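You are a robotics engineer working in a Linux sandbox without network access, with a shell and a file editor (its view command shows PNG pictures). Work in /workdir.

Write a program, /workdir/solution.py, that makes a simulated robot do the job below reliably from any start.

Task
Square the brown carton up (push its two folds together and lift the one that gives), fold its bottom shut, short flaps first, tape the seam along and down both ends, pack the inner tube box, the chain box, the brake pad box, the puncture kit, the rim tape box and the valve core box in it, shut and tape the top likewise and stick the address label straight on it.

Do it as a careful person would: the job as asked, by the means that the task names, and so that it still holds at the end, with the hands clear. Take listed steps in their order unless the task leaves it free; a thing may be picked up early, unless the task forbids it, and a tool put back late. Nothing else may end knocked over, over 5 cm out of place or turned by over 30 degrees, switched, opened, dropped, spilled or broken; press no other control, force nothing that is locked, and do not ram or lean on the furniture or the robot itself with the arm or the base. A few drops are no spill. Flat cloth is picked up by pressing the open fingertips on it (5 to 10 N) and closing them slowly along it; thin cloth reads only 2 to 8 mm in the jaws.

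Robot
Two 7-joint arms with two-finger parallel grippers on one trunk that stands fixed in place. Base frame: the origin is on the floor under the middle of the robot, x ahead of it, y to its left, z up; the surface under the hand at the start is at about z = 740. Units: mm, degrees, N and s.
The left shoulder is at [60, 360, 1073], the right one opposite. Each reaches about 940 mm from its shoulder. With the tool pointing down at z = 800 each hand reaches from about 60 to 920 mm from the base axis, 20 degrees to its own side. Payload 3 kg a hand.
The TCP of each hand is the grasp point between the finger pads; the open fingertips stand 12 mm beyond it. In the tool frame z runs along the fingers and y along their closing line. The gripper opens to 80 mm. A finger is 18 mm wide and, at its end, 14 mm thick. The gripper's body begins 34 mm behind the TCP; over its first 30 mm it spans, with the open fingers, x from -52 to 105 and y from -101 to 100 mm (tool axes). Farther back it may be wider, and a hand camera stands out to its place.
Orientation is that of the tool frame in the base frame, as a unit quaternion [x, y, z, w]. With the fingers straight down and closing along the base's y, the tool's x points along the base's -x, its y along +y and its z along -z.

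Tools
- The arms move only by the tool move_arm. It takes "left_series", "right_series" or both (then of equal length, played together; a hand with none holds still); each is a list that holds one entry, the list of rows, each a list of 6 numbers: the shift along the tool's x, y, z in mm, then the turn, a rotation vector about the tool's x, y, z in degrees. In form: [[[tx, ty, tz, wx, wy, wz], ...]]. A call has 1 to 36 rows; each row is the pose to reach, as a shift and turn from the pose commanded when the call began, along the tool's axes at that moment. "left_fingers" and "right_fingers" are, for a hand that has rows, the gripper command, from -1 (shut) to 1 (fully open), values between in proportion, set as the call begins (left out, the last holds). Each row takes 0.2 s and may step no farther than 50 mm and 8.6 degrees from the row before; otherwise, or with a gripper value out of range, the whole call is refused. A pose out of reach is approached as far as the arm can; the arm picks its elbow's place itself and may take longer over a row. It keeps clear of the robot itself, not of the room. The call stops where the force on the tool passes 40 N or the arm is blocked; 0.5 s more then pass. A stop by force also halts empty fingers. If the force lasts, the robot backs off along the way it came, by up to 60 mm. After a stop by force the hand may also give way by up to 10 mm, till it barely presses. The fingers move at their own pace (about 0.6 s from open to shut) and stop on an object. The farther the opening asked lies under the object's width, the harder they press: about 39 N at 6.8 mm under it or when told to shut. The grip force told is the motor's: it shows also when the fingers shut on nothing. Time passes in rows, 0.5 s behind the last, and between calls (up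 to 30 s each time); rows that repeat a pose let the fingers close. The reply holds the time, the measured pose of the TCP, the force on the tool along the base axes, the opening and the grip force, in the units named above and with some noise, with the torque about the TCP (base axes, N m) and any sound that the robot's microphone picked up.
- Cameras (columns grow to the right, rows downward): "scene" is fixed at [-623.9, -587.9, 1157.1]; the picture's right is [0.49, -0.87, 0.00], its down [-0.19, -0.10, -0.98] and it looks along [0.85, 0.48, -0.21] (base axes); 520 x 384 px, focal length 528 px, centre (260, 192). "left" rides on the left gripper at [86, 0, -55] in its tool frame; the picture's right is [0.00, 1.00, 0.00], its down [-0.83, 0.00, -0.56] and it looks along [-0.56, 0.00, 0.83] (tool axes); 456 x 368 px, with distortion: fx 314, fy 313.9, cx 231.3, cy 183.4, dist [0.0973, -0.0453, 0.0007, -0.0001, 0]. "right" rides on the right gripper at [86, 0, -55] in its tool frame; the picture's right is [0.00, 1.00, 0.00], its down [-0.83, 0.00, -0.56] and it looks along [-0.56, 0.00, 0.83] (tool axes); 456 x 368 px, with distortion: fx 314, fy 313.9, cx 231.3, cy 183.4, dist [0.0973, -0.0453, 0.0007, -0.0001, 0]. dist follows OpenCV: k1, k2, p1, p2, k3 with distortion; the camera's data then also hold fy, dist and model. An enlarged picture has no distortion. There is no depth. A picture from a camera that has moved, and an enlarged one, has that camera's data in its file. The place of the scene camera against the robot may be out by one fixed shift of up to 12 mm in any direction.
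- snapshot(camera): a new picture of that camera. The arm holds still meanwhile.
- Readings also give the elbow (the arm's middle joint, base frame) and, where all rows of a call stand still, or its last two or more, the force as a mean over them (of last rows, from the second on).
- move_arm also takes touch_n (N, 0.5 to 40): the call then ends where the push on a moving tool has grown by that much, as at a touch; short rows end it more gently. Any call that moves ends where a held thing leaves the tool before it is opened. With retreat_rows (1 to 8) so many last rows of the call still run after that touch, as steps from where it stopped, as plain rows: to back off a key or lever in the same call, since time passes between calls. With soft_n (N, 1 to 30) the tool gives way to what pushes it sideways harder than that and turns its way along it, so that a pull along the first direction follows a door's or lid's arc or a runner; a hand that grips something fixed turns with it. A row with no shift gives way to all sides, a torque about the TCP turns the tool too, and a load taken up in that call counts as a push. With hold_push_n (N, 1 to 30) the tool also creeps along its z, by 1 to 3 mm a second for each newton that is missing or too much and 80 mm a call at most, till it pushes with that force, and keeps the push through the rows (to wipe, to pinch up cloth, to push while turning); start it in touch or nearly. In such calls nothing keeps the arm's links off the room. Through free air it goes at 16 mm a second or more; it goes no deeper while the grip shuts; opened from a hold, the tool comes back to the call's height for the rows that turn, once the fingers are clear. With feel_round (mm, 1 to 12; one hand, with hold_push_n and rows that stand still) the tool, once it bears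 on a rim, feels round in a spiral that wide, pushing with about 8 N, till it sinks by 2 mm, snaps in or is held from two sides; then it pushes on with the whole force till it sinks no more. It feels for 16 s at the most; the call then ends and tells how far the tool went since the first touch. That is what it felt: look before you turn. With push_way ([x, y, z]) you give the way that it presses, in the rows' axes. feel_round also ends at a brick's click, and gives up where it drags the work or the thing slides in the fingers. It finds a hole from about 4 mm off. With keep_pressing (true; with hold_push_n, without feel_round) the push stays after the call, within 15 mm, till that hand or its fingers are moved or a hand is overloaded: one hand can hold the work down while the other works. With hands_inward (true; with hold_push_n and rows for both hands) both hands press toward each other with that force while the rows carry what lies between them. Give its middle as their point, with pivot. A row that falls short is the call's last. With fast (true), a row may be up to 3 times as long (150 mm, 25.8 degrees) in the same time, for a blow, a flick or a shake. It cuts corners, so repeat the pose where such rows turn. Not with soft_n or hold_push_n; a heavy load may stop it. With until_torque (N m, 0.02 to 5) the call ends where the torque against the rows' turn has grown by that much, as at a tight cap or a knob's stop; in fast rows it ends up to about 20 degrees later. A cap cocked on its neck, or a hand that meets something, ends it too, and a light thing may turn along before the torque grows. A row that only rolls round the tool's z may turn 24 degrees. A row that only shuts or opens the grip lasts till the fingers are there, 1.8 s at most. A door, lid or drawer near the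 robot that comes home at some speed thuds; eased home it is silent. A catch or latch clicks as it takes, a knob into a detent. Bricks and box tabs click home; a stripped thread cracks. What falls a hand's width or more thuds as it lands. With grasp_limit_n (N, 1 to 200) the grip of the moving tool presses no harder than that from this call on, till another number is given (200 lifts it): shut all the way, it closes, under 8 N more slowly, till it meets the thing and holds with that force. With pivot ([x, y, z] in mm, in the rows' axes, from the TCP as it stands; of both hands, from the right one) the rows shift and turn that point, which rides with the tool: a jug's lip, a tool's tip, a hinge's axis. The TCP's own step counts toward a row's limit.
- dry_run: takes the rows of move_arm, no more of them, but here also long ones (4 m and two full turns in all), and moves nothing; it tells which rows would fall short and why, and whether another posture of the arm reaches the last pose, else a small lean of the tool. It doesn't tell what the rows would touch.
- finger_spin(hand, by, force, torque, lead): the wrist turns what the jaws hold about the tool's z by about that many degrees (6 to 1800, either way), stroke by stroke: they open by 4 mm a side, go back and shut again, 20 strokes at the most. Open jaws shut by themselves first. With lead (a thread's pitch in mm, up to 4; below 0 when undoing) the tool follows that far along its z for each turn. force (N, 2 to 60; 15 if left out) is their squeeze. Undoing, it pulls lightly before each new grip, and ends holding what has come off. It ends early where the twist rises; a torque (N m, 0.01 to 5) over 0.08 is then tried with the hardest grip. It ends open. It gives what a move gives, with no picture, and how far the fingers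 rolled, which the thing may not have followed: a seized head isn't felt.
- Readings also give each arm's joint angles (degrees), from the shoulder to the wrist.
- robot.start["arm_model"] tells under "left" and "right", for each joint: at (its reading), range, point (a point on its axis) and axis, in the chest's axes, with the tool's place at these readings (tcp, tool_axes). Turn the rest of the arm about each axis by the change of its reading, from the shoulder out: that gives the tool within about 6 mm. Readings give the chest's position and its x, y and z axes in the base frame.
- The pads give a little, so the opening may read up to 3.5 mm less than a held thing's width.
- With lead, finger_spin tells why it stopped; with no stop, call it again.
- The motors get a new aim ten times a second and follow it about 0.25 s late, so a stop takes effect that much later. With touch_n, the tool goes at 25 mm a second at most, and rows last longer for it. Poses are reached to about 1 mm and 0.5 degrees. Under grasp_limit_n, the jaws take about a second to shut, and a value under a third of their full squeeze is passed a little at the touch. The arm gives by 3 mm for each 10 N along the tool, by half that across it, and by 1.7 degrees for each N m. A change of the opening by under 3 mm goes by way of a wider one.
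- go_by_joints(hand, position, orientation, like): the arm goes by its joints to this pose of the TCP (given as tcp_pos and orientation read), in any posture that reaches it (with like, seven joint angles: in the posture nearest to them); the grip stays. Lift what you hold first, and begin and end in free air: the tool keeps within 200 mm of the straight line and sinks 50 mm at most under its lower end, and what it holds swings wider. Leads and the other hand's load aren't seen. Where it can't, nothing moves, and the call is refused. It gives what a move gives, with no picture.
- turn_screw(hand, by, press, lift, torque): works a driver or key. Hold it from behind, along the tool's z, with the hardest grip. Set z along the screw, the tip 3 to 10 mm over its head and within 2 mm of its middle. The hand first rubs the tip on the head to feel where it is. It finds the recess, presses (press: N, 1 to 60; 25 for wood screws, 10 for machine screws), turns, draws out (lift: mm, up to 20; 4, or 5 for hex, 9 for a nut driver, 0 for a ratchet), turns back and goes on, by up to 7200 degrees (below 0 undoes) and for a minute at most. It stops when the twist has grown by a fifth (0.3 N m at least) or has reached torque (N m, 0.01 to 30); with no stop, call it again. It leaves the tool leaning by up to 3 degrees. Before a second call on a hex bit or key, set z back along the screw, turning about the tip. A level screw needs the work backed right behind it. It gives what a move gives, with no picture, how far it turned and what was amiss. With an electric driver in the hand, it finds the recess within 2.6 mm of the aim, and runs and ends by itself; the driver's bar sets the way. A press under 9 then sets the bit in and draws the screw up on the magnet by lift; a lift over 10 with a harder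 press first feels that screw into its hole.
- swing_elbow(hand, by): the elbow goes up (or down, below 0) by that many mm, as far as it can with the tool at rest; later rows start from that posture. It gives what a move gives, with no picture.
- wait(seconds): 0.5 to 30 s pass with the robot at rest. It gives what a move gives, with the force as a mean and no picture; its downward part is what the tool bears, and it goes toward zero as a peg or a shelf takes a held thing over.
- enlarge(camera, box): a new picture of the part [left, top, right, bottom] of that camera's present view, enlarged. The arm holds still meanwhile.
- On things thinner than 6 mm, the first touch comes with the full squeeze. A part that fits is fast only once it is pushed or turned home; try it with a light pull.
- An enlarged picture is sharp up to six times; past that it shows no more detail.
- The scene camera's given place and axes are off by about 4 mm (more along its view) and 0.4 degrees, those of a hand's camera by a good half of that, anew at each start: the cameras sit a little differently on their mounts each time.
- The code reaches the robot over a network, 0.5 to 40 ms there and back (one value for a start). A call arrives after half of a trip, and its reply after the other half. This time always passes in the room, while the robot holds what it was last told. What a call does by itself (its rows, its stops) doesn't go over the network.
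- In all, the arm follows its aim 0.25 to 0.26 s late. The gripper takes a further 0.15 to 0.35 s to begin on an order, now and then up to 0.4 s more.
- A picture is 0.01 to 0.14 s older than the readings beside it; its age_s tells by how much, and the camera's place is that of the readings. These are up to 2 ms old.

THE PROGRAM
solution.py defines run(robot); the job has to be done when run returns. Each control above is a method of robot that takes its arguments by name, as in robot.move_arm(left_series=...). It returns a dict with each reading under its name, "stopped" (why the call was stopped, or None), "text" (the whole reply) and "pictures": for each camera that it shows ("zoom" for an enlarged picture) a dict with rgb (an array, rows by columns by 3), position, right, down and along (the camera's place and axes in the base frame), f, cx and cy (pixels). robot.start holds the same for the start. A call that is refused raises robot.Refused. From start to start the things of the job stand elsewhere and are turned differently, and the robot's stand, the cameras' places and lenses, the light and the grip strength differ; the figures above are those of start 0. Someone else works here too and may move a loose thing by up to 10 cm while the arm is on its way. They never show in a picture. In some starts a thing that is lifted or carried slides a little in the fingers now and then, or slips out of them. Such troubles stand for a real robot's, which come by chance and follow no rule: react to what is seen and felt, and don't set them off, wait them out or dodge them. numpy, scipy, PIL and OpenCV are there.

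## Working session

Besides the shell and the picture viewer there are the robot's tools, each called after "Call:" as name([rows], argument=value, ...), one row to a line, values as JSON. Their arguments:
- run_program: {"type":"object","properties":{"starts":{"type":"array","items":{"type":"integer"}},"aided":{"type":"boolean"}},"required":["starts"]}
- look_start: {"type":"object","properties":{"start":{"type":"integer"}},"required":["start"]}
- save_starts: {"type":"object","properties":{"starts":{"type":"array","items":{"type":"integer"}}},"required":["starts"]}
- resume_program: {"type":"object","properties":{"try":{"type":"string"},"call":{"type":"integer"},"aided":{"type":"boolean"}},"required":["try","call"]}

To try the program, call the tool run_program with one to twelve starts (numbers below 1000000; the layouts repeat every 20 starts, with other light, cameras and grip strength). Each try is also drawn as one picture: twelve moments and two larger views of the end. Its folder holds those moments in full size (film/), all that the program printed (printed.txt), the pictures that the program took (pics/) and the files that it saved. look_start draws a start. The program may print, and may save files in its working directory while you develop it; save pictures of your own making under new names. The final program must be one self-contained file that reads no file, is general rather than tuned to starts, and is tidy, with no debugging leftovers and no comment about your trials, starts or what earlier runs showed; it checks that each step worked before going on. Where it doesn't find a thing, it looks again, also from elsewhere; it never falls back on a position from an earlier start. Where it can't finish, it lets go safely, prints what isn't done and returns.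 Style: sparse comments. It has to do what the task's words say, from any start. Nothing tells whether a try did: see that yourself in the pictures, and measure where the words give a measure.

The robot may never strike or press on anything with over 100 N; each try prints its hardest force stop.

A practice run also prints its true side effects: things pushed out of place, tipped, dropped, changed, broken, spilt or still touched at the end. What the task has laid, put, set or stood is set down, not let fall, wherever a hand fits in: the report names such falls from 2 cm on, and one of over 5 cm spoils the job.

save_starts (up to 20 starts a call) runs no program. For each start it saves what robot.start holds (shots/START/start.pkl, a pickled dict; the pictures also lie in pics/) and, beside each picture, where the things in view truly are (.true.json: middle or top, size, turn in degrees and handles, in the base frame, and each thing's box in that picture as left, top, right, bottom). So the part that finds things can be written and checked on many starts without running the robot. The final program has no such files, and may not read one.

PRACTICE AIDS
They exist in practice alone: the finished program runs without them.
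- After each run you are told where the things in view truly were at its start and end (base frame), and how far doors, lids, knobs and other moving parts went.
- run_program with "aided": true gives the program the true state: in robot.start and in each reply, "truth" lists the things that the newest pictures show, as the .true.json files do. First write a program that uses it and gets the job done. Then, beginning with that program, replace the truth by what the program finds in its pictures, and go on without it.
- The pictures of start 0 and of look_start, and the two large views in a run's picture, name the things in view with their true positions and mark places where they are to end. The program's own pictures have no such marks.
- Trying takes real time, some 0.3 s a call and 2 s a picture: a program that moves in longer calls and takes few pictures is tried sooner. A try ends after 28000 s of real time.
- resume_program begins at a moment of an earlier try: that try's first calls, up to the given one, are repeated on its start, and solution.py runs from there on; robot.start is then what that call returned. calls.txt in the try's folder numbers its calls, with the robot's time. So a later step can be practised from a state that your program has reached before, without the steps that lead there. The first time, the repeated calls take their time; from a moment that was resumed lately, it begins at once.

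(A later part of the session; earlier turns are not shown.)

```bash
cd /workdir; cat src/f_job.py
```

```text
# ---------------------------------------------------------------- the job

SURVEY = (((440, 330), (440, -300)), ((680, 330), (680, -300)), ((680, 20), None), ((440, 20), None))
SPLAYED, SHUT = -66, 64
FOOT = wire(block((-113.5, 113.5), (-78.5, 78.5), (10,)), 14)
FLAT_MIDDLE = -75 * Y


def place_of(pose):
    return vec(*pose[0][:2], bearing(pose[1][:, 0]))


def hands_at(carton):
    """The hands that take the +y and the -y side of the flat or lying carton."""
    return HANDS if carton[1][1, 1] > -0.4 else HANDS[::-1]


def askew(carton, hands):
    return abs(wrap(place_of(carton)[2] + 180 * (hands != HANDS)))


def box_solid(p):
    return solid(spot(*p[:3]), (-p[3] / 2, p[3] / 2), (-p[4] / 2, p[4] / 2), (0, p[5]))


def feeder_solid(label):
    return solid(spot(*label), (-57, 85), (-60, 60), (0, 75))


def carton_solids(carton, rim, flaps):
    found = [solid(carton, (-114, 114), (-79, 79), (0, rim))]
    for (kind, side), a in zip(FLAPS, flaps):
        hinge, out, along, face = flap_frame(kind, side, rim, a)
        half = 108 if kind == 'long' else 73
        flap = mul(carton, (hinge, np.column_stack([np.cross(along, face), along, face])))
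        found.append(solid(flap, (-half, half), (0, 76), (0, 4)))
    return found


class Job:
    """What is known about the bench, and the steps. Each step looks before it acts and may be run again."""

    def __init__(self, robot):
        self.bot = Robot(robot)
        self.flat = self.tube = self.carton = self.gun = self.label = self.leaflet = self.edge = None
        self.rim, self.flaps = RIM_BOTTOM_UP, vec(0, 0, 0, 0)
        self.goods, self.fallen = {}, set()
        self.gun_home = self.handle = self.missed = self.slant = self.stuck_at = None
        self.troubled = 0  # how often the present step has failed
        self.clamped, self.held = False, {}  # held: by hand, the pose and opening with which its load is put back

    # ---- looking

    def scan(self, offset=(0, 0)):
        views = []
        for targets in SURVEY:
            poses = {hand: camera_pose(vec(*np.add(xy, offset), TABLE), -X, 14 + (xy[0] - 440) / 22, 495)
                     for hand, xy in zip(HANDS, targets) if xy}
            views += self.look_from(poses)
        return views

    def look_from(self, poses):
        self.bot.travel(**poses, gaps=80)
        for hand in poses:
            self.bot.unwind(hand)
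        return [self.bot.look(hand) for hand in poses]

    def seek(self, what, finder, *sources):
        """What the finder makes of the first set of views in which it finds the thing."""
        for source in sources:
            found = finder(source())
            if found is not None:
                return found
        raise Unseen(f'the {what} is not to be seen')

    def look_around(self, pose, height, turn=0, distance=430):
        """Pictures from both hands, one on each side of something of that height."""
        return self.look_from({hand: camera_pose(up(pose, height / 2)[0], side * heading(90 + turn), 36, distance)
                               for hand, side in zip(HANDS, (1, -1))})

    def around(self, pose, height):
        return [functools.partial(self.look_around, pose, height, *case) for case in ((0, 430), (-25, 480), (20, 480))]

    def see_flat(self):
        self.flat = spot(*self.seek('flat carton', lambda views: find_flat(views, self.flat[0][:2]),
                                    *self.around((apply(self.flat, FLAT_MIDDLE), None), 0), self.scan))

    def see_carton(self):
        p = self.seek('carton', lambda views: find_carton(views, self.rim, place_of(self.carton), self.flaps),
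                      *self.around(self.carton, self.rim + 40))
        self.carton, self.shear, self.flaps = spot(*p[:3]), p[3], p[4:]

    def is_free(self, p, name):
        """Whether a box could stand at p, given the other things on the bench."""
        return (p[0] > self.edge - 20 and np.linalg.norm(p[:2] - self.flat[0][:2]) < 620
                and clearance(vec(*p[:2], TABLE + 10)[None], self.solids(name, carton=True)) > 4)

    def close_in(self, what, hand, place, finder, grasp, height, gap):
        """Hovers over a loose thing until it is seen twice in one place, and returns that."""
        def hover(dz, opening):
            pose = grasp(place)
            over = up(pose, dz)
            while clearance(hand_points(over, opening), self.solids(what, carton=True)) < 0:
                over = up(over, 40)
            self.bot.travel(**{hand: over}, gaps=opening, then={hand: [pose]})
            return [self.bot.look(hand)]
        for looks in range(6):
            before, place = place, self.seek(what, lambda views: finder(views, place),
                                             lambda: hover(height, gap), lambda: hover(300, 80), self.scan)
            if looks and np.linalg.norm(place[:2] - before[:2]) < 3 + 3 * looks:
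                return place
        raise Failed(f'the {what} is not seen twice in one place')

    def survey(self):
        scans = [functools.cache(functools.partial(self.scan, offset)) for offset in ((0, 0), (-70, 90), (60, -70))]
        self.edge = find_edge(scans[0]())
        self.flat = spot(*self.seek('flat carton', find_flat, *scans))
        self.gun = self.seek('tape gun', find_gun, *scans)
        self.label = self.seek('address label', find_label, *scans)
        self.leaflet = find_leaflet(scans[0](), self.flat[0][:2] + (290, -40))
        self.goods = {}
        for name in sorted(GOODS, key=lambda name: (GOODS[name][1] is None, -GOODS[name][0][0])):
            self.goods[name] = self.seek(name, lambda views: find_box(views, name, lambda p: self.is_free(p, name)), *scans)

    # ---- planning

    def solids(self, but=None, carton=False):
        """The things that stand on the bench."""
        gun = gun_pose(self.gun)
        found = [box_solid(p) for name, p in self.goods.items() if name != but]
        found.append(feeder_solid(self.label))
        if but != 'tape gun':
            found += [solid(gun, (-295, -163), (19, 41), (-30, 13)), solid(gun, (-70, 14), (-14, 22), (-30, 28)),
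                      solid(gun, (-175, -60), (15, 75), (-30, -26)), solid(gun, (-105, -105), (57, 57), (-30, 28), 52.5)]
        if self.leaflet is not None:
            found.append(solid(mul(spot(*self.leaflet), (0 * Z, rot(Y, 36))), (0, 200), (-230, 230), (0, 330)))
        if carton and self.carton is None:
            found.append(solid(self.flat, (-127, 127), (-260, 110), (0, 20)))
        elif carton:
            found += carton_solids(self.carton, self.rim, self.flaps)
        return found

    def best_place(self, places, work, hands=HANDS, more=lambda place: 0):
        """Of (cost, place) pairs, the place at which the hands reach the poses of `work` with the most room."""
        places, solids = sorted(places, key=lambda pair: pair[0])[:400], self.solids()
        strain = sum(self.bot.arm[hand].postures([mul(place, pose) for _, place in places for pose in poses])[1]
                     .reshape(len(places), -1).max(1) for hand, poses in zip(hands, work))
        points = np.vstack([hand_points(pose, 80) for poses in work for pose in poses])

        def troubles(place):
            yield crowding(apply(place, points), solids)
            yield more(place)
        return choose([(cost + extra, place) for (cost, place), extra in zip(places, strain)], troubles)[1]

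    def plan(self, now, yaws, work, more=lambda place: 0):
        """A free place on the bench for the standing carton, near `now`."""
        solids = self.solids()
        places = [spot(x, y, yaw) for x in np.arange(max(self.edge + 60, 380), 660, 22) for y in range(-132, 201, 22) for yaw in yaws]
        return self.best_place([(0.01 * np.linalg.norm(place[0] - now[0]) + crowding(apply(place, FOOT), solids, 28)
                                 + max(0, self.edge + 5 - apply(place, FOOT)[:, 0].min()) / 6, place) for place in places], work, more=more)

    def plan_drag(self):
        """The way along which to slide the flat carton so that the fingers get at its folds."""
        flat, solids, foot = self.flat, self.solids(), underside(0, 0)
        room = min(clearance(apply(flat, foot), solids), 10)

        def way(goal):
            return [between(flat, goal, k, FLAT_MIDDLE) for k in np.linspace(0, 1, 6)]

        def troubles(goal):
            yield max(0, self.edge + 30 - apply(goal, block((0,), (-260, 110), (0,)))[:, 0].min()) / 3
            yield from (max(0, room - clearance(apply(place, foot), solids)) ** 2 for place in way(goal)[::-1])
            yield self.plan_touch(goal)[0] + askew(goal, hands_at(flat)) / 12
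        moves = itertools.product(range(-60, 61, 20), range(-48, 49, 12), range(-18, 19, 6))
        return way(choose([(4 * any((dx, dy, turn)) + np.hypot(dx, dy) / 25 + abs(turn) / 15,
                            touch(apply(flat, FLAT_MIDDLE) + (dx, dy, 0), rot(Z, turn) @ flat[1], FLAT_MIDDLE))
                           for dx, dy, turn in moves], troubles)[1])

    def plan_tube(self, touches):
        """Where the carton is to lie once it is squared."""
        flat, solids, foot = self.flat, self.solids(), underside(90, 0)
        places = [mul(flat, spot(dx, dy, turn, 0)) for dx in range(-150, 151, 25) for dy in range(-175, -24, 25) for turn in range(-63, 64, 9)]
        places = [(np.linalg.norm(place[0] - apply(flat, -80 * Y)) / 60 + angle(place[1].T @ flat[1]) / 40 + askew(place, hands_at(flat)) / 12
                   + crowding(apply(place, foot), solids)
                   + max(0, self.edge + 70 - place[0][0]) / 3, place) for place in places]
        work = joined(both(on_fold, (*touches, *LOWERING[0]), (*touches, *LOWERING[-1])), both(on_tube, (-18, (-30, -30))))
        passing = [(a, np.vstack([underside(a, tip), *(hand_points(on_fold(side, *touches, a, tip, 0), 50 - 30 * side) for side in (1, -1))]))
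                   for a, tip, _ in opening_steps()[10::3]]
        return self.best_place(places, work, hands_at(flat),
                               lambda place: max(crowding(apply(sliding(flat, place, a), points), solids, 8) for a, points in passing))

    def plan_touch(self, flat):
        """The cost of, and the place and twist for, the fingers at the folds of the flat carton."""
        solids = self.solids()

        def crowded(touches):
            for side, gap, weight in ((-1, 80, 0.5), (1, 40, 0.25)):
                yield crowding(hand_points(mul(flat, on_fold(side, *touches, 2, 0, -6)), gap), solids, 10) * weight
        return choose([(abs(x + 10) / 30 + abs(twist) / 15, (x, twist)) for x in (-40, -25, -10, 15, 40) for twist in (-50, -25, 0, 25, 50)], crowded)

    def station(self):
        """The place at which the long flaps are folded and the seam is taped."""
        rim = self.rim
        work = joined(both(on_end, (-20, rim - 27, 15)), both(on_long, (rim, min(self.flaps[2:]), 0, 30), (rim, 90)),
                      [[on_seam(rim, 0), beside_seam(rim, 0)],
                       [gun_ready(rim), *(taping(rim, *case) for case in ((150, 30, 0), (140, -52, 0), (-127, -60, 56), (-160, 83, 20)))]])
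        hand = hand_points(self.gun_grasp(self.gun), 55)
        gun = apply(taping(rim, 145, -52, 0), GUN_POINTS)
        solids = self.solids()

        def more(place):
            return (crowding(hand, [solid(place, (-114, 114), (-79, 79), (0, rim + 60))], 20) + crowding(apply(place, gun), solids)
                    + abs(bearing(place[1][:, 0]) - 36) / 8)
        return self.plan(self.carton, range(18, 55, 6), work, more)

    # ---- taking and leaving things

    def squeeze(self):
        """The force with which the hands press toward each other."""
        bot = self.bot
        return (bot.force('left') - bot.force('right')) @ unit(bot.aim['left'][0] - bot.aim['right'][0]) / 2

    def clamp(self, carton, grip, later, hands=HANDS, gap=80, lift=0):
        """Takes the carton between both hands with grip(side, press), and returns their poses in its frame."""
        def at(press, dz=0):
            return dict(zip(hands, carried(both(grip, (press,)), up(carton, dz))))
        self.bot.travel(**{hand: poses[0] for hand, poses in at(-18).items()}, gaps=gap,
                        then=dict(zip(hands, carried(both(grip, (2,)), carton, *later))))
        press, dz = 2, 0
        while press < 16:
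            self.bot.move(**at(press, dz), step=8, hold=2)
            self.clamped = self.squeeze() > 4
            if self.squeeze() < 11:
                press += (13.5 - self.squeeze()) / 3.2
            elif dz < lift:
                dz = lift
            else:
                return both(grip, (press,))
        raise Failed('the hands do not get hold of the carton')

    def bear(self, *ways, **options):
        """Moves the hands that hold the carton."""
        self.bot.move(*ways, **options)
        if self.squeeze() < 2.5:
            self.clamped = False
            raise Failed('the carton has slipped out of the hands')

    def set_down(self, place, held, clear):
        self.bot.move(*carried(held, up(place, 7)), step=20)
        self.bot.move(*carried(held, place), step=3, hold=1)
        self.clamped = False
        self.bot.move(*carried(clear, place), step=7)

    def drag(self, way):
        """Slides the flat carton with the fingertips pressed on it."""
        bot, hands = self.bot, hands_at(self.flat)

        def on(presses, *places):
            return {hand: [mul(place, on_flat(side, press)) for place in places] for hand, side, press in zip(hands, (1, -1), presses)}
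        presses = np.zeros(2)
        bot.travel(**{hand: poses[0] for hand, poses in on(presses - 25, self.flat).items()}, gaps=80, then=on(presses, *way))
        for _ in range(3):
            bot.move(**on(presses, self.flat), step=6, hold=2)
            presses += [(6 - bot.force(hand)[2]) / 3.3 for hand in hands]
        bot.move(**on(presses, *way), step=10, turn=3, hold=1)
        self.flat = way[-1]
        bot.move(**on(presses - 30, self.flat), step=15)

    def slide(self, hand, begin, end, gap):
        """Slides a thing over the bench with the fingertips pressed on it."""
        bot = self.bot
        bot.travel(**{hand: up(begin, 25)}, gaps=gap, then={hand: [begin, end]})
        bot.move(**{hand: up(begin, -10)}, step=4, touch_n=3)
        level = bot.pose(hand)[0][2] - 2.5
        for pose in (begin, end):
            bot.move(**{hand: at_height(pose, level)}, step=4, turn=2, hold=2)
        bot.move(**{hand: up(end, 45)}, step=15)

    def carry(self, goal):
        def grip(side, press):
            return on_end(side, press, self.rim - 27, 15)
        way = [between(self.carton, goal, k) for k in np.linspace(0, 1, 8)]
        lift = 7 if clearance(np.vstack([apply(place, FOOT) for place in way]), self.solids()) > 8 else 68
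        held = self.clamp(self.carton, grip, [up(way[4], lift), goal])
        self.bear(*carried(held, *(up(place, lift) for place in way)), step=14, turn=4)
        self.carton = goal
< truncated lines 289-645 >
...er.presses(4.6, 0.5))
        roller.follow((180, 180), 7, 5.5, lambda x, z: z < top - 64)
        for tilt in range(48, 19, -4):
            roller.advance(0, 5, tilt, turn=2)
            if bot.heard('snap') or np.linalg.norm(roller.push) > 13:
                break
        roller.go(*roller.at - (25, 0), roller.tilt, step=5)
        roller.go(-165, 83, 20, step=15)
        bot.move(left=up(bot.aim['left'], 80))

    def tape(self):
        """Tapes the seam; a strip that turns out incomplete gets another one over it."""
        if min(self.flaps[2:]) < 33:
            self.fold_longs()
        if min(self.flaps[2:]) < SHUT or not self.is_taped():
            if self.troubled:
                self.stand_by()
                self.see_gun()
                self.to_station()
            self.take_gun()
            self.lay_tape()
            self.flaps[:] = 90
            self.put_gun_back()
            if not self.is_taped():
                raise Failed('the tape does not run along the seam and down both ends')
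        self.see_carton()
        if min(self.flaps[2:]) < SHUT:
            raise Failed('the tape does not hold the flaps shut')
        with contextlib.suppress(Failed):
            self.attempt('put the tape gun back', self.put_gun_back, 3)

    def is_taped(self):
        views = self.look_around(self.carton, self.rim, place_of(self.carton)[2] - 78, 400)
        return tape_contrast(views, self.carton, self.rim) > 0.1

    def turn_over(self):
        """Turns the carton upright, and sets it down where the goods can be reached beside its open flaps."""
        rim, stay = RIM_UPRIGHT, (0 * Z, np.eye(3))
        if self.rim == rim:
            return

        def turning(k, press=-15):
            carton, tilt = flipping(stay, stay, k)
            return carried(both(on_end, (press, END_GRIP, tilt)), up(carton, {0: END_GRIP - 190, 1: -11 - END_GRIP}.get(k, 0)))
        self.carry(self.plan(self.carton, range(78, 103, 12), joined(both(on_end, (-20, self.rim - 27, 15)), turning(0), turning(0.5))))
        self.see_carton()
        work = joined(turning(1), both(in_flap, ('long', 0, 12), ('long', 115), ('short', 0, 12), ('short', 120)), both(on_short, (rim, SPLAYED, 0, 20), (rim, 135)),
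                      [[box_release(name, size) for name, (size, _) in GOODS.items()][::2], []])
        grasps = [self.grasps(name, p) for name, p in self.goods.items()]

        def in_the_way(place):
            solids = carton_solids(place, rim, [SPLAYED - 6] * 4)
            return sum(choose(options, lambda option: [crowding(option[1], solids, 25)])[0] for options in grasps) / 2
        goal = self.plan(self.carton, range(66, 103, 12), work, in_the_way)
        held = self.clamp(self.carton, lambda side, press: on_end(side, press, END_GRIP, 54), [])
        press = 113.5 - apply(held[0][0], (-9, 0, 12))[0]
        way = [carried(both(on_end, (press, END_GRIP, tilt)), carton)
               for carton, tilt in (flipping(self.carton, goal, k) for k in np.linspace(0, 1, 25))]
        self.bear(*joined(*way), turn=6)
        self.carton, self.rim, self.flaps, self.bot.above = goal, rim, vec(0, 0, 0, 0), TABLE + 205
        self.set_down(mul(goal, (178 * Z, rot(X, 180))), *(both(on_end, (p, END_GRIP, 116)) for p in (press, -25)))
        self.see_carton()

    def splay(self):
        """Bends the top flaps outward, out of the way of the hand."""
        for kind, end in (('long', 115), ('short', 120)):
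            self.start_at(in_flap, (kind, 0, 12), (kind, end), 26)
            self.sweep(in_flap, [(kind, a) for a in (*range(0, end, 10), end)], step=12, hold=2)
            self.sweep(in_flap, [(kind, a) for a in range(end, 40, -15)], step=25)
        self.flaps[:] = SPLAYED
        self.see_carton()
        if max(self.flaps) > -45:
            raise Failed('the top flaps do not stay open')

    def grasps(self, name, p, pitches=(0,)):
        """The ways to take a box, as (cost, (pose, points that the hand passes)), the carton left aside."""
        size, solids, arm = p[3:], self.solids(name), self.bot.arm['left']
        cases = list(itertools.product((0, 90, 180, 270) if size[0] == size[1] else (90, 270), (0, -8, 8, -15, 15), pitches))
        poses = [mul((vec(*p[:2], TABLE + size[2] / 2), rot(Z, p[2] + turn) @ rot(Y, roll)), box_grasp(name, size, pitch))
                 for turn, roll, pitch in cases]
        strain = arm.strain([up(pose, dz) for pose in poses for dz in (0, 70)]).reshape(-1, 2).max(1)
        points = [np.vstack([hand_points(up(pose, dz), size[1] + 14) for dz in (0, 30, 60, 90)]) for pose in poses]
        return [(abs(roll) / 4 + abs(pitch) + more + crowding(option[1], solids, 8), option)
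                for (_, roll, pitch), more, option in zip(cases, strain, zip(poses, points))]

    def plan_grasp(self, name, p):
        solids, arm = carton_solids(self.carton, self.rim, self.flaps), self.bot.arm['left']
        twist = arm.split(mul(self.carton, box_release(name, p[3:])))[2]
        for pitches in ((0,), (0, -8, 8, -16, 16)):
            cost, (grasp, _) = choose(self.grasps(name, p, pitches),
                                      lambda option: [crowding(option[1], solids), abs(arm.split(option[0])[2] - twist) / 200])
            if cost < 25:
                break
        return grasp

    def see_box(self, name):
        fallen = name in self.fallen
        self.goods[name] = self.close_in(name, 'left', self.goods[name],
                                         lambda views, near: find_box(views, name, lambda p: self.is_free(p, name), near, fallen),
                                         functools.partial(self.plan_grasp, name), 150 if fallen else 45, min(80, self.goods[name][4] + 16))

    def is_packed(self, name):
        self.bot.travel(left=camera_pose(self.carton[0], self.carton[1][:, 1], 8, 400), gaps=80)
        view, hue = self.bot.look('left'), GOODS[name][1]
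        inside = view.mask([apply(self.carton, block((-110, 110), (-75, 75), (0, 40)))]) * view.valid
        return ((view.hues[hue] if hue else box_score(None)(view)) * inside).sum() > 300

    def lay_flat(self, name):
        """Pushes over a box that has come to stand on its side or end."""
        p, solids = self.goods[name], self.solids(name, carton=True)
        grasp, box = self.plan_grasp(name, p), spot(*p[:3])

        def push(side):
            # The finger rises with the box; on a level path it would only slide it.
            return [shift(grasp, box[1] @ (0, side * y, z)) for y, z in ((6, 0), (20, 9), (p[4] + 28, 9))]

        def troubles(side):
            lying = apply(box, wire(block((-p[3] / 2, p[3] / 2), (0, side * (p[4] / 2 + p[5])), (10, p[4]))))
            yield crowding(lying, solids) + max(0, self.edge + 20 - lying[:, 0].min())
            yield crowding(hand_points(push(side)[-1], p[4] + 18), solids) + self.bot.arm['left'].strain(push(side)).max()
        inward = np.sign(apply(inv(box), self.carton[0])[1])
        side = choose([(0, inward), (5, -inward)], troubles)[1]
        self.reach(name, 'left', grasp, p[4] + 18)
        self.bot.move(left=push(side), step=5, touch_n=9)
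        self.bot.move(left=up(self.bot.aim['left'], 60))
        self.see_box(name)

    def draw_in(self, name):
        """Slides a box toward the middle of the bench, away from what keeps the fingers off it."""
        p, solids = self.goods[name], self.solids(name, carton=True)
        top, inward = touch(vec(*p[:2], TABLE + p[5]), self.plan_grasp(name, p)[1]), bearing(self.flat[0][:2] - p[:2])
        corners = apply(spot(*p[:3]), wire(block((-p[3] / 2, p[3] / 2), (-p[4] / 2, p[4] / 2), (10,))))

        def troubles(by):
            yield crowding(corners + by, solids, 25) + max(0, self.edge + 20 - (corners + by)[:, 0].min())
            yield crowding(hand_points(shift(top, by), p[4] + 18), solids)
        by = choose([(abs(a) / 10, 45 * heading(inward + a)) for a in range(-100, 101, 25)], troubles)[1]
        self.slide('left', top, shift(top, by), 6)
        p[:2] += by[:2]
        self.see_box(name)

    def pack(self, name):
        if not is_near(self.bot.aim['right'], PARKED['right'], 20, 20):
            self.bot.travel(right=PARKED['right'])
        try:
            self.see_box(name)
        except Unseen:
            # A box that slipped and is nowhere on the bench may have fallen into the carton.
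            if name not in self.fallen or not self.is_packed(name):
                raise
        else:
            if self.goods[name][5] > GOODS[name][0][2] + 20:
                self.lay_flat(name)
            elif self.missed is not None and np.linalg.norm(self.goods[name][:2] - self.missed) < 10:
                self.draw_in(name)
            p = self.goods[name]
            grasp, self.missed = self.plan_grasp(name, p), p[:2].copy()
            self.reach(name, 'left', grasp, p[4] + 18, 9 if name in self.fallen else 6)
            self.grip(name, 'left', p[4] - 1, p[4] + 18)
            self.missed = None
            self.held['left'] = grasp, p[4] + 18
            self.put('left', mul(self.carton, box_release(name, p[3:])), p[4] + 8, 45)
        del self.goods[name]

    def take_label(self):
        bot = self.bot

        def over_label(distance):
            bot.travel(right=camera_pose(vec(*self.label[:2], LABEL_Z), -X, 25, distance), gaps=80)
            return [bot.look('right')]

        def peel(slant, *cases):
            return [mul(spot(*self.label, LABEL_Z), on_label((x - 57, 0, z), slant)) for x, z in cases]

        def strain(slant):
            way = peel(slant, (45, 90), (-8, 23), (14, 3))
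            return bot.arm['right'].follow(bot.arm['right'].descend(way[:1], [LABEL_GRIP_SEED])[0], way)
        try:
            self.label = self.seek('address label', lambda views: find_label(views, self.label), lambda: over_label(260), lambda: over_label(400))
        except Unseen:
            if self.slant is None:
                raise
            # A label that is neither on the feeder nor on the carton still sticks to a finger.
            bot.go('right', peel(self.slant, (60, 220))[0], LABEL_GRIP_SEED)
            for gap in (30, 14, 7, 0):
                bot.move(gaps={'right': gap}, hold=2)
            return
        slant = self.slant = choose([(0, 45), (12, 36)], strain)[1]
        bot.go('right', peel(slant, (45, 90))[0], LABEL_GRIP_SEED)
        bot.move(right=peel(slant, (-8, 23), (-4, 3), (14, 3)), gaps=44, step=15)
        for x, z, gap in ((14, 3, 24), (16, 9, 14), (19, 17, 8), (27, 28, 7), (29, 31, 0)):
            bot.move(right=peel(slant, (x, z)), gaps=gap, hold=2)
        bot.move(right=peel(slant, (28, 43), (40, 73), (60, 113), (60, 220)), step=10)

    def is_labelled(self):
        with contextlib.suppress(Unseen):
            self.stuck_at = self.seek('address label', lambda views: find_label(views, place_of(self.carton), TABLE + LID),
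                                      *self.around(self.carton, self.rim))
        return self.stuck_at is not None

    def stick_label(self):
        """Lays the label beside the seam, its far end first, and holds it there while the fingers let go."""
        bot, carton = self.bot, self.carton

        def lay(*cases):
            return [mul(carton, on_label((x, -33, LID + z), self.slant, curl)) for x, z, curl in cases]

        def press(dz):
            return mul(carton, rest(lean(Y, 50), -19, 19, vec(37, -22, LID + dz), Z))
        if self.slant is not None and self.is_labelled():
            return
        self.take_label()
        bot.travel(left=mul(carton, (vec(37, 150, 210), lean(Y, 50))), gaps=10)
        bot.move(right=lay((13, 170, 52), (13, 100, 52)), step=25)
        bot.move(right=lay((13, 87, 52), (-11, 68, 54), (-24, 44, 58), (-28, 31, 58)), step=5, hold=1)
        bot.move(left=[mul(carton, (vec(37, 80, 170), lean(Y, 50))), press(15)])
        bot.move(left=press(-4), step=3, hold=1)
        bot.move(gaps={'right': 26}, hold=2)
        bot.move(right=shift(bot.aim['right'], carton[1] @ (-20, -60, 2)), step=4)
        bot.move(left=press(60), right=up(bot.aim['right'], 150))
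        if not self.is_labelled():
            raise Failed('the label is not to be seen on the carton')

    def rub_label(self):
        yaw = place_of(self.carton)[2]

        def dab(x, *heights):
            return [mul(spot(*self.stuck_at[:2], yaw), rest(lean(Y, 0), -19, 19, vec(x, 0, LID + dz), Z)) for dz in heights]
        self.bot.travel(*dab(36, 40), PARKED['right'], gaps=10)
        for x in (36, 0, -36):
            self.bot.move(left=dab(x, 12, 6, 3, 1, -1, -4), step=12, hold=1)
            self.bot.move(left=dab(x, 12), step=8)
        self.see_carton()
        if abs(wrap(self.stuck_at[2] - yaw, 90)) > 8:
            raise Failed('the label is crooked')

    def recover(self, trouble):
        """Notes where a dropped thing has to be looked for, frees the hands and looks at the carton again."""
        if isinstance(trouble, Dropped):
            hand = 'left' if 'left hand' in str(trouble) else 'right'
            below = self.bot.pose(hand)
            if self.held.pop(hand, None) and hand == 'right':
                self.gun = vec(*mul(below, inv(GUN_GRIP))[0][:2], self.gun[2], 0, 0)
            elif hand == 'left':
                name = next(name for name in GOODS if name in self.goods)
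                self.goods[name][:2] = below[0][:2]
                self.fallen.add(name)
        self.let_go()
        if self.carton is not None:
            self.see_carton()
        elif self.tube is not None:
            with contextlib.suppress(Failed):
                self.see_tube()

    def attempt(self, name, step, tries=5):
        trouble = None
        for self.troubled in range(tries):
            try:
                if trouble:
                    self.recover(trouble)
                return step()
            except Failed as new:
                trouble = new
                print(f'{name}: {trouble}')
        with contextlib.suppress(Failed):
            self.recover(trouble)
        raise trouble

    def steps(self):
        return [('find the things', self.survey), ('square the carton', self.square), ('stand it bottom up', self.stand_up),
                ('fold the short bottom flaps', self.fold_shorts), ('move it within reach of the tape gun', self.to_station),
                ('fold the long bottom flaps', self.fold_longs), ('tape the bottom', self.tape),
                ('turn it upright', self.turn_over), ('open the top flaps', self.splay),
                *((f'pack the {name}', functools.partial(self.pack, name)) for name in GOODS),
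                ('look at the carton', self.see_carton),
                ('fold the short top flaps', self.fold_shorts), ('move it within reach of the tape gun', self.to_station),
                ('fold the long top flaps', self.fold_longs), ('tape the top', self.tape),
                ('stick the label on', self.stick_label), ('press the label down', self.rub_label)]
```

```bash
cd /workdir; sed -n 288,646p src/f_job.py
```

```text
        self.carton = goal
        self.set_down(goal, held, both(grip, (-20,)))

    def sweep(self, pose, cases, **options):
        self.bot.move(*carried(both(pose, *cases), self.carton), **options)

    def start_at(self, pose, first, last, gap):
        begins, ends = zip(*carried(both(pose, first, last), self.carton))
        self.bot.travel(*begins, gaps=gap, then={hand: [end] for hand, end in zip(HANDS, ends)})

    def reach(self, what, hand, grasp, opening, leeway=6):
        bot = self.bot
        bot.travel(**{hand: up(grasp, 45)}, gaps=opening)
        bot.move(**{hand: grasp}, step=8, touch_n=9)
        if bot.pose(hand)[0][2] > grasp[0][2] + leeway:
            raise Failed(f'the fingers do not get round the {what}')

    def grip(self, what, hand, width, opening):
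        with contextlib.suppress(Failed):
            self.bot.move(gaps={hand: 0}, hold=5)
        if self.bot.reply['stopped'] or abs(self.bot.gap(hand) - width) > 4.5:
            self.bot.move(gaps={hand: opening}, hold=3)
            raise Failed(f'the {what} is not in the hand')

    def put(self, hand, pose, opening, leeway=np.inf, touch_n=3.5):
        """Lowers what the hand holds until it touches, and leaves it there."""
        bot = self.bot
        bot.travel(**{hand: up(pose, 50)}, then={hand: [pose]} if hand == 'left' else None)
        bot.move(**{hand: up(pose, -10)}, step=4, touch_n=touch_n)
        if bot.pose(hand)[0][2] - pose[0][2] > leeway:
            raise Failed('something is in the way')
        bot.move(gaps={hand: opening}, hold=3)
        del self.held[hand]
        bot.move(**{hand: up(bot.aim[hand], 110)}, step=30)

    def let_go(self):
        """Sets down what the hands hold and draws them back from the work."""
        bot = self.bot
        for hand in HANDS:
            bot.settle(hand)
        if self.clamped:
            self.clamped = False
            bot.move(*(up(bot.aim[hand], -200) for hand in HANDS), step=5, touch_n=6)
            apart = 22 * unit(bot.aim['left'][0] - bot.aim['right'][0])
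            bot.move(shift(bot.aim['left'], apart), shift(bot.aim['right'], -apart), step=8)
        back = [shift(pose, -20 * pose[1][:, 2] * (hand not in self.held)) for hand, pose in bot.aim.items()]
        levels = bot.above + 40, bot.above + (200 if 'right' in self.held else 40)
        for hand, pose, z in zip(HANDS[::-1], back[::-1], levels[::-1]):
            with contextlib.suppress(Short):
                bot.move(**{hand: [pose, at_height(pose, max(pose[0][2], z))]}, step=20)
        if 'left' in self.held:
            self.put('left', *self.held['left'])
        if 'right' in self.held:
            self.put_gun_back()

    # ---- the steps

    def plan_clamp(self, tube):
        """The cost and the rolls of the two hands for taking the lying carton by its ends."""
        solids, plans = self.solids(), []
        for hand, side in zip(hands_at(tube), (1, -1)):
            def troubles(roll):
                pose = mul(tube, on_tube(side, -18, (roll, roll)))
                yield crowding(hand_points(pose, 72), solids)
                yield self.bot.arm[hand].strain([pose])[0]
            plans.append(choose([(abs(roll + 35) / 6, roll) for roll in (-35, -25, -15, -45)], troubles))
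        costs, rolls = zip(*plans)
        return sum(costs), rolls

    def square(self):
        """Pushes the two folds together, lifts the one that gives, and presses past square so that it stays."""
        if self.tube is not None:
            p = find_tube(self.look_around(self.tube, 157), place_of(self.tube))
            if p is not None and abs(p[3]) < 35:
                self.tube, self.shear = spot(*p[:3]), p[3]
                return
            self.tube = None
        self.see_flat()
        way = self.plan_drag()
        if not is_near(way[-1], self.flat, 5, 3):
            self.drag(way)
            self.see_flat()
        bot, flat, hands = self.bot, self.flat, hands_at(self.flat)
        touches = self.plan_touch(flat)[1]
        tube = self.plan_tube(touches)

        def folds(*cases, slid=0):
            return {hand: [mul(sliding(flat, tube, case[0] + 90 * slid), on_fold(side, *touches, *case)) for case in cases]
                    for hand, side in zip(hands, (1, -1))}
        opening, lowering = folds(*opening_steps()[::3]), folds(*LOWERING, slid=1)
        # Coming from over the carton, the fingers can't land on something that lies beside a fold.
        bot.travel(**{hand: poses[0] for hand, poses in folds((2, 0, 12, 60)).items()}, gaps=dict(zip(hands, (40, 80))),
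                   then={hand: opening[hand] + lowering[hand] for hand in hands})
        seen, share = fit([(v, v.card, flat_model) for v in map(bot.look, HANDS)], place_of(flat), (15, 15, 10))
        if self.troubled < 2 and (share < 0.3 or (np.abs((seen - place_of(flat))[:2] @ flat[1][:2, :2]) > (25, 12)).any()):
            raise Failed('the flat carton has been moved')
        bot.move(**folds((2, 0, 12, 14), (2, 0, -7, 14), (2, 0, -7, 8)), step=12)
        bot.move(**folds((2, 0, -7)), step=4, hold=1)
        bot.move(**folds((2, 0, 7)), step=2, hold=2)
        squeeze = min(side * bot.force(hand) @ flat[1][:, 1] for hand, side in zip(hands, (1, -1)))
        if squeeze < 4:
            raise Failed('the fingers do not bear on the two folds')
        # Squeezed too lightly, the carton rises like a plate instead of opening.
        press = 7 + max(0, 22 - squeeze) / 3.2
        bot.move(**folds((2, 0, press)), step=2, hold=2)
        self.tube, bot.above = tube, TABLE + 190
        bot.move(**folds(*opening_steps(press)), step=10, hold=2)
        bot.move(**lowering, step=10, hold=2)
        plus, minus = folds((92, 5, -10), (92, 5, -12, 8), (92, 5, -70, 50), slid=1).values()
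        bot.move(**dict(zip(hands, (plus[0], minus[1]))), step=4)
        bot.move(**dict(zip(hands, (up(plus[0], 100), minus[2]))))
        self.see_tube()
        if abs(self.shear) > 35:
            raise Failed('the carton does not stay open')

    def see_tube(self):
        p = self.seek('squared carton', lambda views: find_tube(views, place_of(self.tube)), *self.around(self.tube, 157))
        self.tube, self.shear = spot(*p[:3]), p[3]

    def tube_at(self, height, aside=0):
        return mul(self.tube, ((height * sin(self.shear) + aside) * Y, np.eye(3)))

    def make_room(self):
        """Pushes the lying carton aside where a hand could not get at its end."""
        foot = wire(block((-125, 125), (-114, 114), (10,)), 20)

        def troubles(aside):
            yield crowding(apply(self.tube_at(0, aside), foot), self.solids(), 5)
            yield self.plan_clamp(self.tube_at(TUBE_GRIP, aside))[0]
        aside = choose([(8 * (aside != 0) + abs(aside) / 15, aside) for aside in range(-80, 81, 20)], troubles)[1]
        if aside:
            side = -np.sign(aside)
            hand = hands_at(self.tube)[int(side < 0)]
            push = [mul(self.tube_at(130), touch(vec(0, side * (113.5 - press), 130), lean(side * Y, 22), (-9, 0, 12)))
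                    for press in (-25, abs(aside), abs(aside) - 25)]
            self.bot.travel(**{hand: push[0]}, gaps=72, then={hand: push})
            self.bot.move(**{hand: push}, step=8)
            self.tube = self.tube_at(0, aside)
            self.see_tube()

    def stand_up(self):
        """Stands the tube on its top flaps."""
        if self.carton is not None:
            return
        self.make_room()
        tube = self.tube_at(TUBE_GRIP)
        hands, rolls = hands_at(tube), self.plan_clamp(tube)[1]
        order = 1 if hands == HANDS else -1
        standing = mul((0 * Z, rot(Z, 90 - 90 * order)), TUBE_STANDING)
        work = joined(carried(both(on_tube, (-15, rolls)), standing)[::order], both(on_short, (self.rim, 0), (self.rim, 170)),
                      both(on_end, (-20, self.rim - 27, 15)))
        goal = self.plan(tube, range(72, 97, 8), work)
        grip = TUBE_GRIP * Z, np.eye(3)
        ends = mul(tube, grip), mul(mul(goal, standing), grip)
        way = [mul(at_height(between(*ends, k), TABLE + 215), inv(grip)) for k in np.linspace(0, 1, 13)]
        held = self.clamp(tube, lambda side, press: on_tube(side, press, rolls), [*way[::4], mul(goal, standing)], hands, 72, 20)[::order]
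        self.bot.above = TABLE + 280
        self.bear(*carried(held, *way), step=25, turn=5)
        self.carton = goal
        self.set_down(mul(goal, standing), held, both(on_tube, (-20, rolls))[::order])
        self.see_carton()

    def fold_shorts(self):
        """Bends both short flaps in so far that they stay down."""
        rim, end = self.rim, 170 if self.rim == RIM_BOTTOM_UP else 135
        begin = round(min(self.flaps[:2])) if min(self.flaps[:2]) < -15 else 0
        self.start_at(on_short, (rim, begin, 0, 20), (rim, end), 80)
        self.sweep(on_short, [(rim, a) for a in (*range(begin, 0, 8), *range(5, end, 10), end)], step=10, hold=2)
        self.sweep(on_short, [(rim, a) for a in range(end, 69, -15)], step=20)
        self.flaps[:2] = 90 if rim == RIM_BOTTOM_UP else 70
        self.see_carton()
        if min(self.flaps[:2]) < 50:
            raise Failed('the short flaps do not stay down')

    def to_station(self):
        goal = self.station()
        if not is_near(goal, self.carton, 20, 5):
            self.carry(goal)
            self.see_carton()

    def fold_longs(self):
        """Folds both long flaps over the short ones; they spring back about half way."""
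        bot, rim, carton = self.bot, self.rim, self.carton
        begin = [round(a) if a < -15 else 0 for a in self.flaps[2:]]

        def arc(side, a):
            return [mul(carton, on_long(side, rim, b)) for b in (*range(a, 0, 8), *range(0, 91, 10))]
        if self.flaps[2] > -35 or self.flaps[3] > 15:
            self.start_at(on_long, (rim, min(begin), 0, 20), (rim, 90), 60)
            bot.move(arc(1, min(begin)), arc(-1, min(begin)), step=10, hold=2)
        else:
            # The goods keep the short flaps from being bent far in, so one hand holds them down at first.
            bot.travel(mul(carton, on_shorts(40)), mul(carton, on_long(-1, rim, begin[1], 0, 30)), gaps={'left': 80, 'right': 60},
                       then={'left': arc(1, begin[0])[::4], 'right': arc(-1, begin[0])[::4]})
            bot.move(left=mul(carton, on_shorts(-4)), step=12, hold=1)
            bot.move(right=arc(-1, begin[1]) + [mul(carton, on_long(-1, rim, 90, -3.5))], step=10, hold=2)
            beside = mul(carton, on_long(1, rim, begin[0], 0, 30))
            bot.move(left=[mul(carton, on_shorts(90)), up(beside, 100), beside], gaps=60)
            bot.move(left=arc(1, begin[0]), step=10, hold=2)
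        # A crease that was bent outward before needs longer to set.
        self.sweep(on_long, [(rim, 90, -3.5)], hold=2 if rim == RIM_BOTTOM_UP else 30)
        self.sweep(on_long, [(rim, 70), (rim, 50), (rim, 30), (rim, 30, 20)], step=15)
        self.flaps[2:] = 42
        self.see_carton()
        if min(self.flaps[2:]) < 28:
            raise Failed('the long flaps do not stay in')

    def gun_grasp(self, p):
        """The hand on the gun's handle, rolled so far that its body clears the label feeder."""
        options = [(roll / 4, mul(gun_pose(p), (GUN_GRIP[0], rot(X, -roll) @ GUN_GRIP[1]))) for roll in (4, 8, 12, 16)]
        return choose(options, lambda pose: [crowding(hand_points(pose, 55), [feeder_solid(self.label)], 6)])[1]

    def stand_by(self):
        self.bot.travel(left=camera_pose(up(self.carton, 100)[0], Y, 36, 430))

    def see_gun(self):
        def see():
            self.gun = self.close_in('tape gun', 'right', self.gun, find_gun, self.gun_grasp, 110, 50)
        try:
            see()
        except Unseen:
            self.right_gun()
            see()

    def right_gun(self):
        """Gets a gun that has tumbled to lie on its side plate again."""
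        p = self.seek('tape gun', lambda views: find_tumbled_gun(views, self.gun, self.edge), self.scan)
        home = self.gun if self.gun_home is None else self.gun_home
        if p[4]:
            self.stand_by()
            (self.tip_gun if p[4] == 90 else self.turn_gun)(p, home)
            self.see_carton()
        self.gun = home.copy() if p[4] else p
        self.stand_by()

    def tip_gun(self, p, goal):
        """Takes the upright gun by its roll and tips it over at the goal."""
        bot, place = self.bot, mul(spot(*goal[:3]), (-25 * Y, np.eye(3)))
        self.reach('tape gun', 'right', on_roll(spot(*p[:3]), 0), 80)
        self.grip('tape gun', 'right', 49, 80)
        bot.travel(right=up(on_roll(place, 0), 30))
        bot.move(right=[up(on_roll(place, a), 2) for a in range(0, 37, 6)], step=8, hold=1)
        bot.move(gaps={'right': 80}, hold=3)
        bot.move(right=mul(bot.aim['right'], (-60 * Z, np.eye(3))), step=5)

    def turn_gun(self, p, goal):
        """Raises the gun by the end of its handle, which turns between the fingers, and lays it on its other side."""
        bot = self.bot
        rising, sinking = ([on_tail(q, a) for a in range(0, 66, 5)] + [shift(on_tail(q, 90), 90 * Z - 170 * heading(q[2]))] for q in (p, goal))
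        bot.travel(right=up(rising[0], 45), gaps=50, then={'right': rising[::4] + rising[-1:]})
        self.reach('tape gun', 'right', rising[0], 50)
        self.grip('tape gun', 'right', 22.5, 50)
        bot.move(right=rising, step=15)
        bot.travel(right=sinking[-1])
        bot.move(right=sinking[::-1], step=12, hold=1)
        bot.move(gaps={'right': 55}, hold=3)

    def take_gun(self):
        bot, home = self.bot, self.gun if self.gun_home is None else self.gun_home
        self.stand_by()
        self.see_gun()
        cramped = self.troubled > 1 or clearance(hand_points(self.gun_grasp(self.gun), 66), [feeder_solid(self.label)]) < 2
        if cramped and not self.gun[3] and not is_near(gun_pose(self.gun), gun_pose(home), 12, 4):
            self.slide('right', *(mul(gun_pose(p), touch(vec(-105, 57, 24), DOWN)) for p in (self.gun, home)), 60)
            self.gun = home.copy()
            self.see_gun()
        if self.gun_home is None:
            self.gun_home = vec(*self.gun[:3], 0, 0)
        grasp, ahead, pitch = self.gun_grasp(self.gun), gun_pose(self.gun)[1][:, 0], self.gun[3]
        self.reach('tape gun', 'right', shift(grasp, -9 * ahead), 50)
        # With a finger set against the tape roll, the handle does not twist so easily.
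        bot.move(gaps={'right': 30}, hold=2)
        grasp = shift(grasp, 4 * ahead)
        bot.move(right=grasp, step=5)
        self.grip('tape gun', 'right', 22.5, 50)
        head = mul(spot(*self.gun[:3]), (16 * X, np.eye(3)))
        self.gun = self.gun_home
        self.held['right'] = self.gun_grasp(self.gun_home), 55
        self.handle = handle_edge(bot.look('right'), bot.pose('right'))

        def tipped(a):
            held, straight = mul(inv(mul(head, (0 * Z, rot(Y, pitch)))), grasp), shift(GUN_GRIP, vec(-12, 0, 30))
            return mul(up((head[0], head[1] @ rot(Y, a)), 2 + a / 10), between(held, straight, np.interp(a - pitch, (6, 22), (0, 1))))
        # Held level, the gun would droop between the fingers, so it is first tipped up on its head.
        way = [tipped(pitch + a) for a in (1, 3, *range(6, 43, 4)) if pitch + a < 43 or a < 23]
        bot.move(right=way + eased(way[-1], (grasp[0] + 300 * Z, tipped(55)[1]), 10))

    def swing_gun(self, goal):
        """Takes the held gun to a pose, in an arc over whatever is in the way."""
        way, solids = eased(self.bot.aim['right'], goal, 20), self.solids('tape gun', carton=True)
        arcs = [(height / 20, [up(pose, height * sin(9 * k) ** 2) for k, pose in enumerate(way, 1)]) for height in range(0, 121, 30)]
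        self.bot.move(right=choose(arcs, lambda arc: [crowding(np.vstack([apply(pose, GUN_POINTS) for pose in arc[2:-4]]), solids, 35)])[1])

    def droop(self):
        """How far the gun has turned between the fingers since it was picked up."""
        edge = handle_edge(self.bot.look('right'), self.bot.pose('right'))
        droop = 0.85 * np.degrees(np.arctan2(self.handle[2] - edge[2], edge[0]))
        if abs(droop) > 13:
            raise Failed('the tape gun has turned in the fingers')
        return droop

    def put_gun_back(self):
        bot = self.bot
        if self.gun_home is None:
            return
        self.stand_by()
        if 'right' not in self.held and self.gun is not self.gun_home:
            self.take_gun()
        if 'right' in self.held:
            place, opening = self.held['right']
            if 'right' in bot.stuck:
                bot.prepare('right', [up(place, 300), place])
            self.swing_gun(up(place, 300))
            bot.move(right=eased(bot.aim['right'], up(place, 50), 18))
            self.put('right', place, opening, touch_n=6)
        self.gun_home = None

    def hold_flaps(self):
        """Presses both long flaps flat with the left hand, closing the fingers so that they don't slide."""
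        bot, begin = self.bot, np.clip(min(self.flaps[2:]) - 2, 34, 50)
        r = (35 + 3.5 * cos(begin)) / sin(begin)
        bot.travel(left=mul(self.carton, on_seam(self.rim, 80)), gaps=80)
        for a in (begin, 54, 65, 77):
            dz = r * cos(a) + 3.5 * sin(a) - 3.5 - 1.5 * (a > begin)
            bot.move(left=mul(self.carton, on_seam(self.rim, dz)), gaps=2 * (75 - r * sin(a) + 3.5 * cos(a)))
        bot.move(left=mul(self.carton, on_seam(self.rim, -6)), gaps=2 * (75 - r), step=3, hold=2)

    def lay_tape(self):
        """Rolls the tape up the far end, along the seam and down the near end, and cuts it there."""
        bot, rim, carton = self.bot, self.rim, self.carton
        self.swing_gun(mul(carton, gun_ready(rim)))
        self.hold_flaps()
        roller = Roller(bot, carton, rim, self.droop())
        roller.go(150, 30, 0, step=25)
        roller.go(142, -43, 0, step=25)
        roller.go(131, -43, 0)
        # The tape sticks from about 4 N on, and little more than that turns the handle in the fingers.
        roller.follow((0, 0), 0, 6, lambda x, z: roller.feeds or roller.presses(4.4, 1.1))
        roller.follow((0, 0), 8, 4.5, lambda x, z: z > -9)
        if not roller.feeds:
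            raise Failed('the tape does not stick')
        wall = min(roller.at[0], 118)
        roller.follow((0, 90), 4, 4.5, lambda x, z: x < wall - 16)
        roller.follow((90, 90), 9, 8, lambda x, z: x < wall - 36)
        aside = vec(-40, 110, rim + 83), lean(heading(45), 20)
        bot.move(left=[up(bot.aim['left'], 60), mul(carton, aside), mul(carton, beside_seam(rim, 40))])
        bot.move(left=[mul(carton, beside_seam(rim, dz)) for dz in (8, 4, 1, -2, -7)], gaps=50, step=12, hold=1)
        for x, tilt in ((40, 0), (0, 10), (-35, 25), (-65, 42), (-90, 56)):
            roller.advance(roller.at[0] - x, 8, tilt, step=8)
        roller.advance(5, 6)
        top = roller.at[1]
        roller.follow((90, 180), 5, 5, lambda x, z: z < top - 6)
        # The gun's head would hook on the rim of the wall, so it passes that with a gap.
        wall = roller.at[0]
        for x, z in ((wall - 10, top - 12), (wall - 10, top - 32), (wall - 1, top - 32)):
            roller.go(x, z, 56, step=8)
        roller.normal = 180
        roller.follow((180, 180), 0, 6, lambda x, z: roller.presses(4.6, 0.5))
        roller.follow((180, 180), 7, 5.5, lambda x, z: z < top - 64)
```

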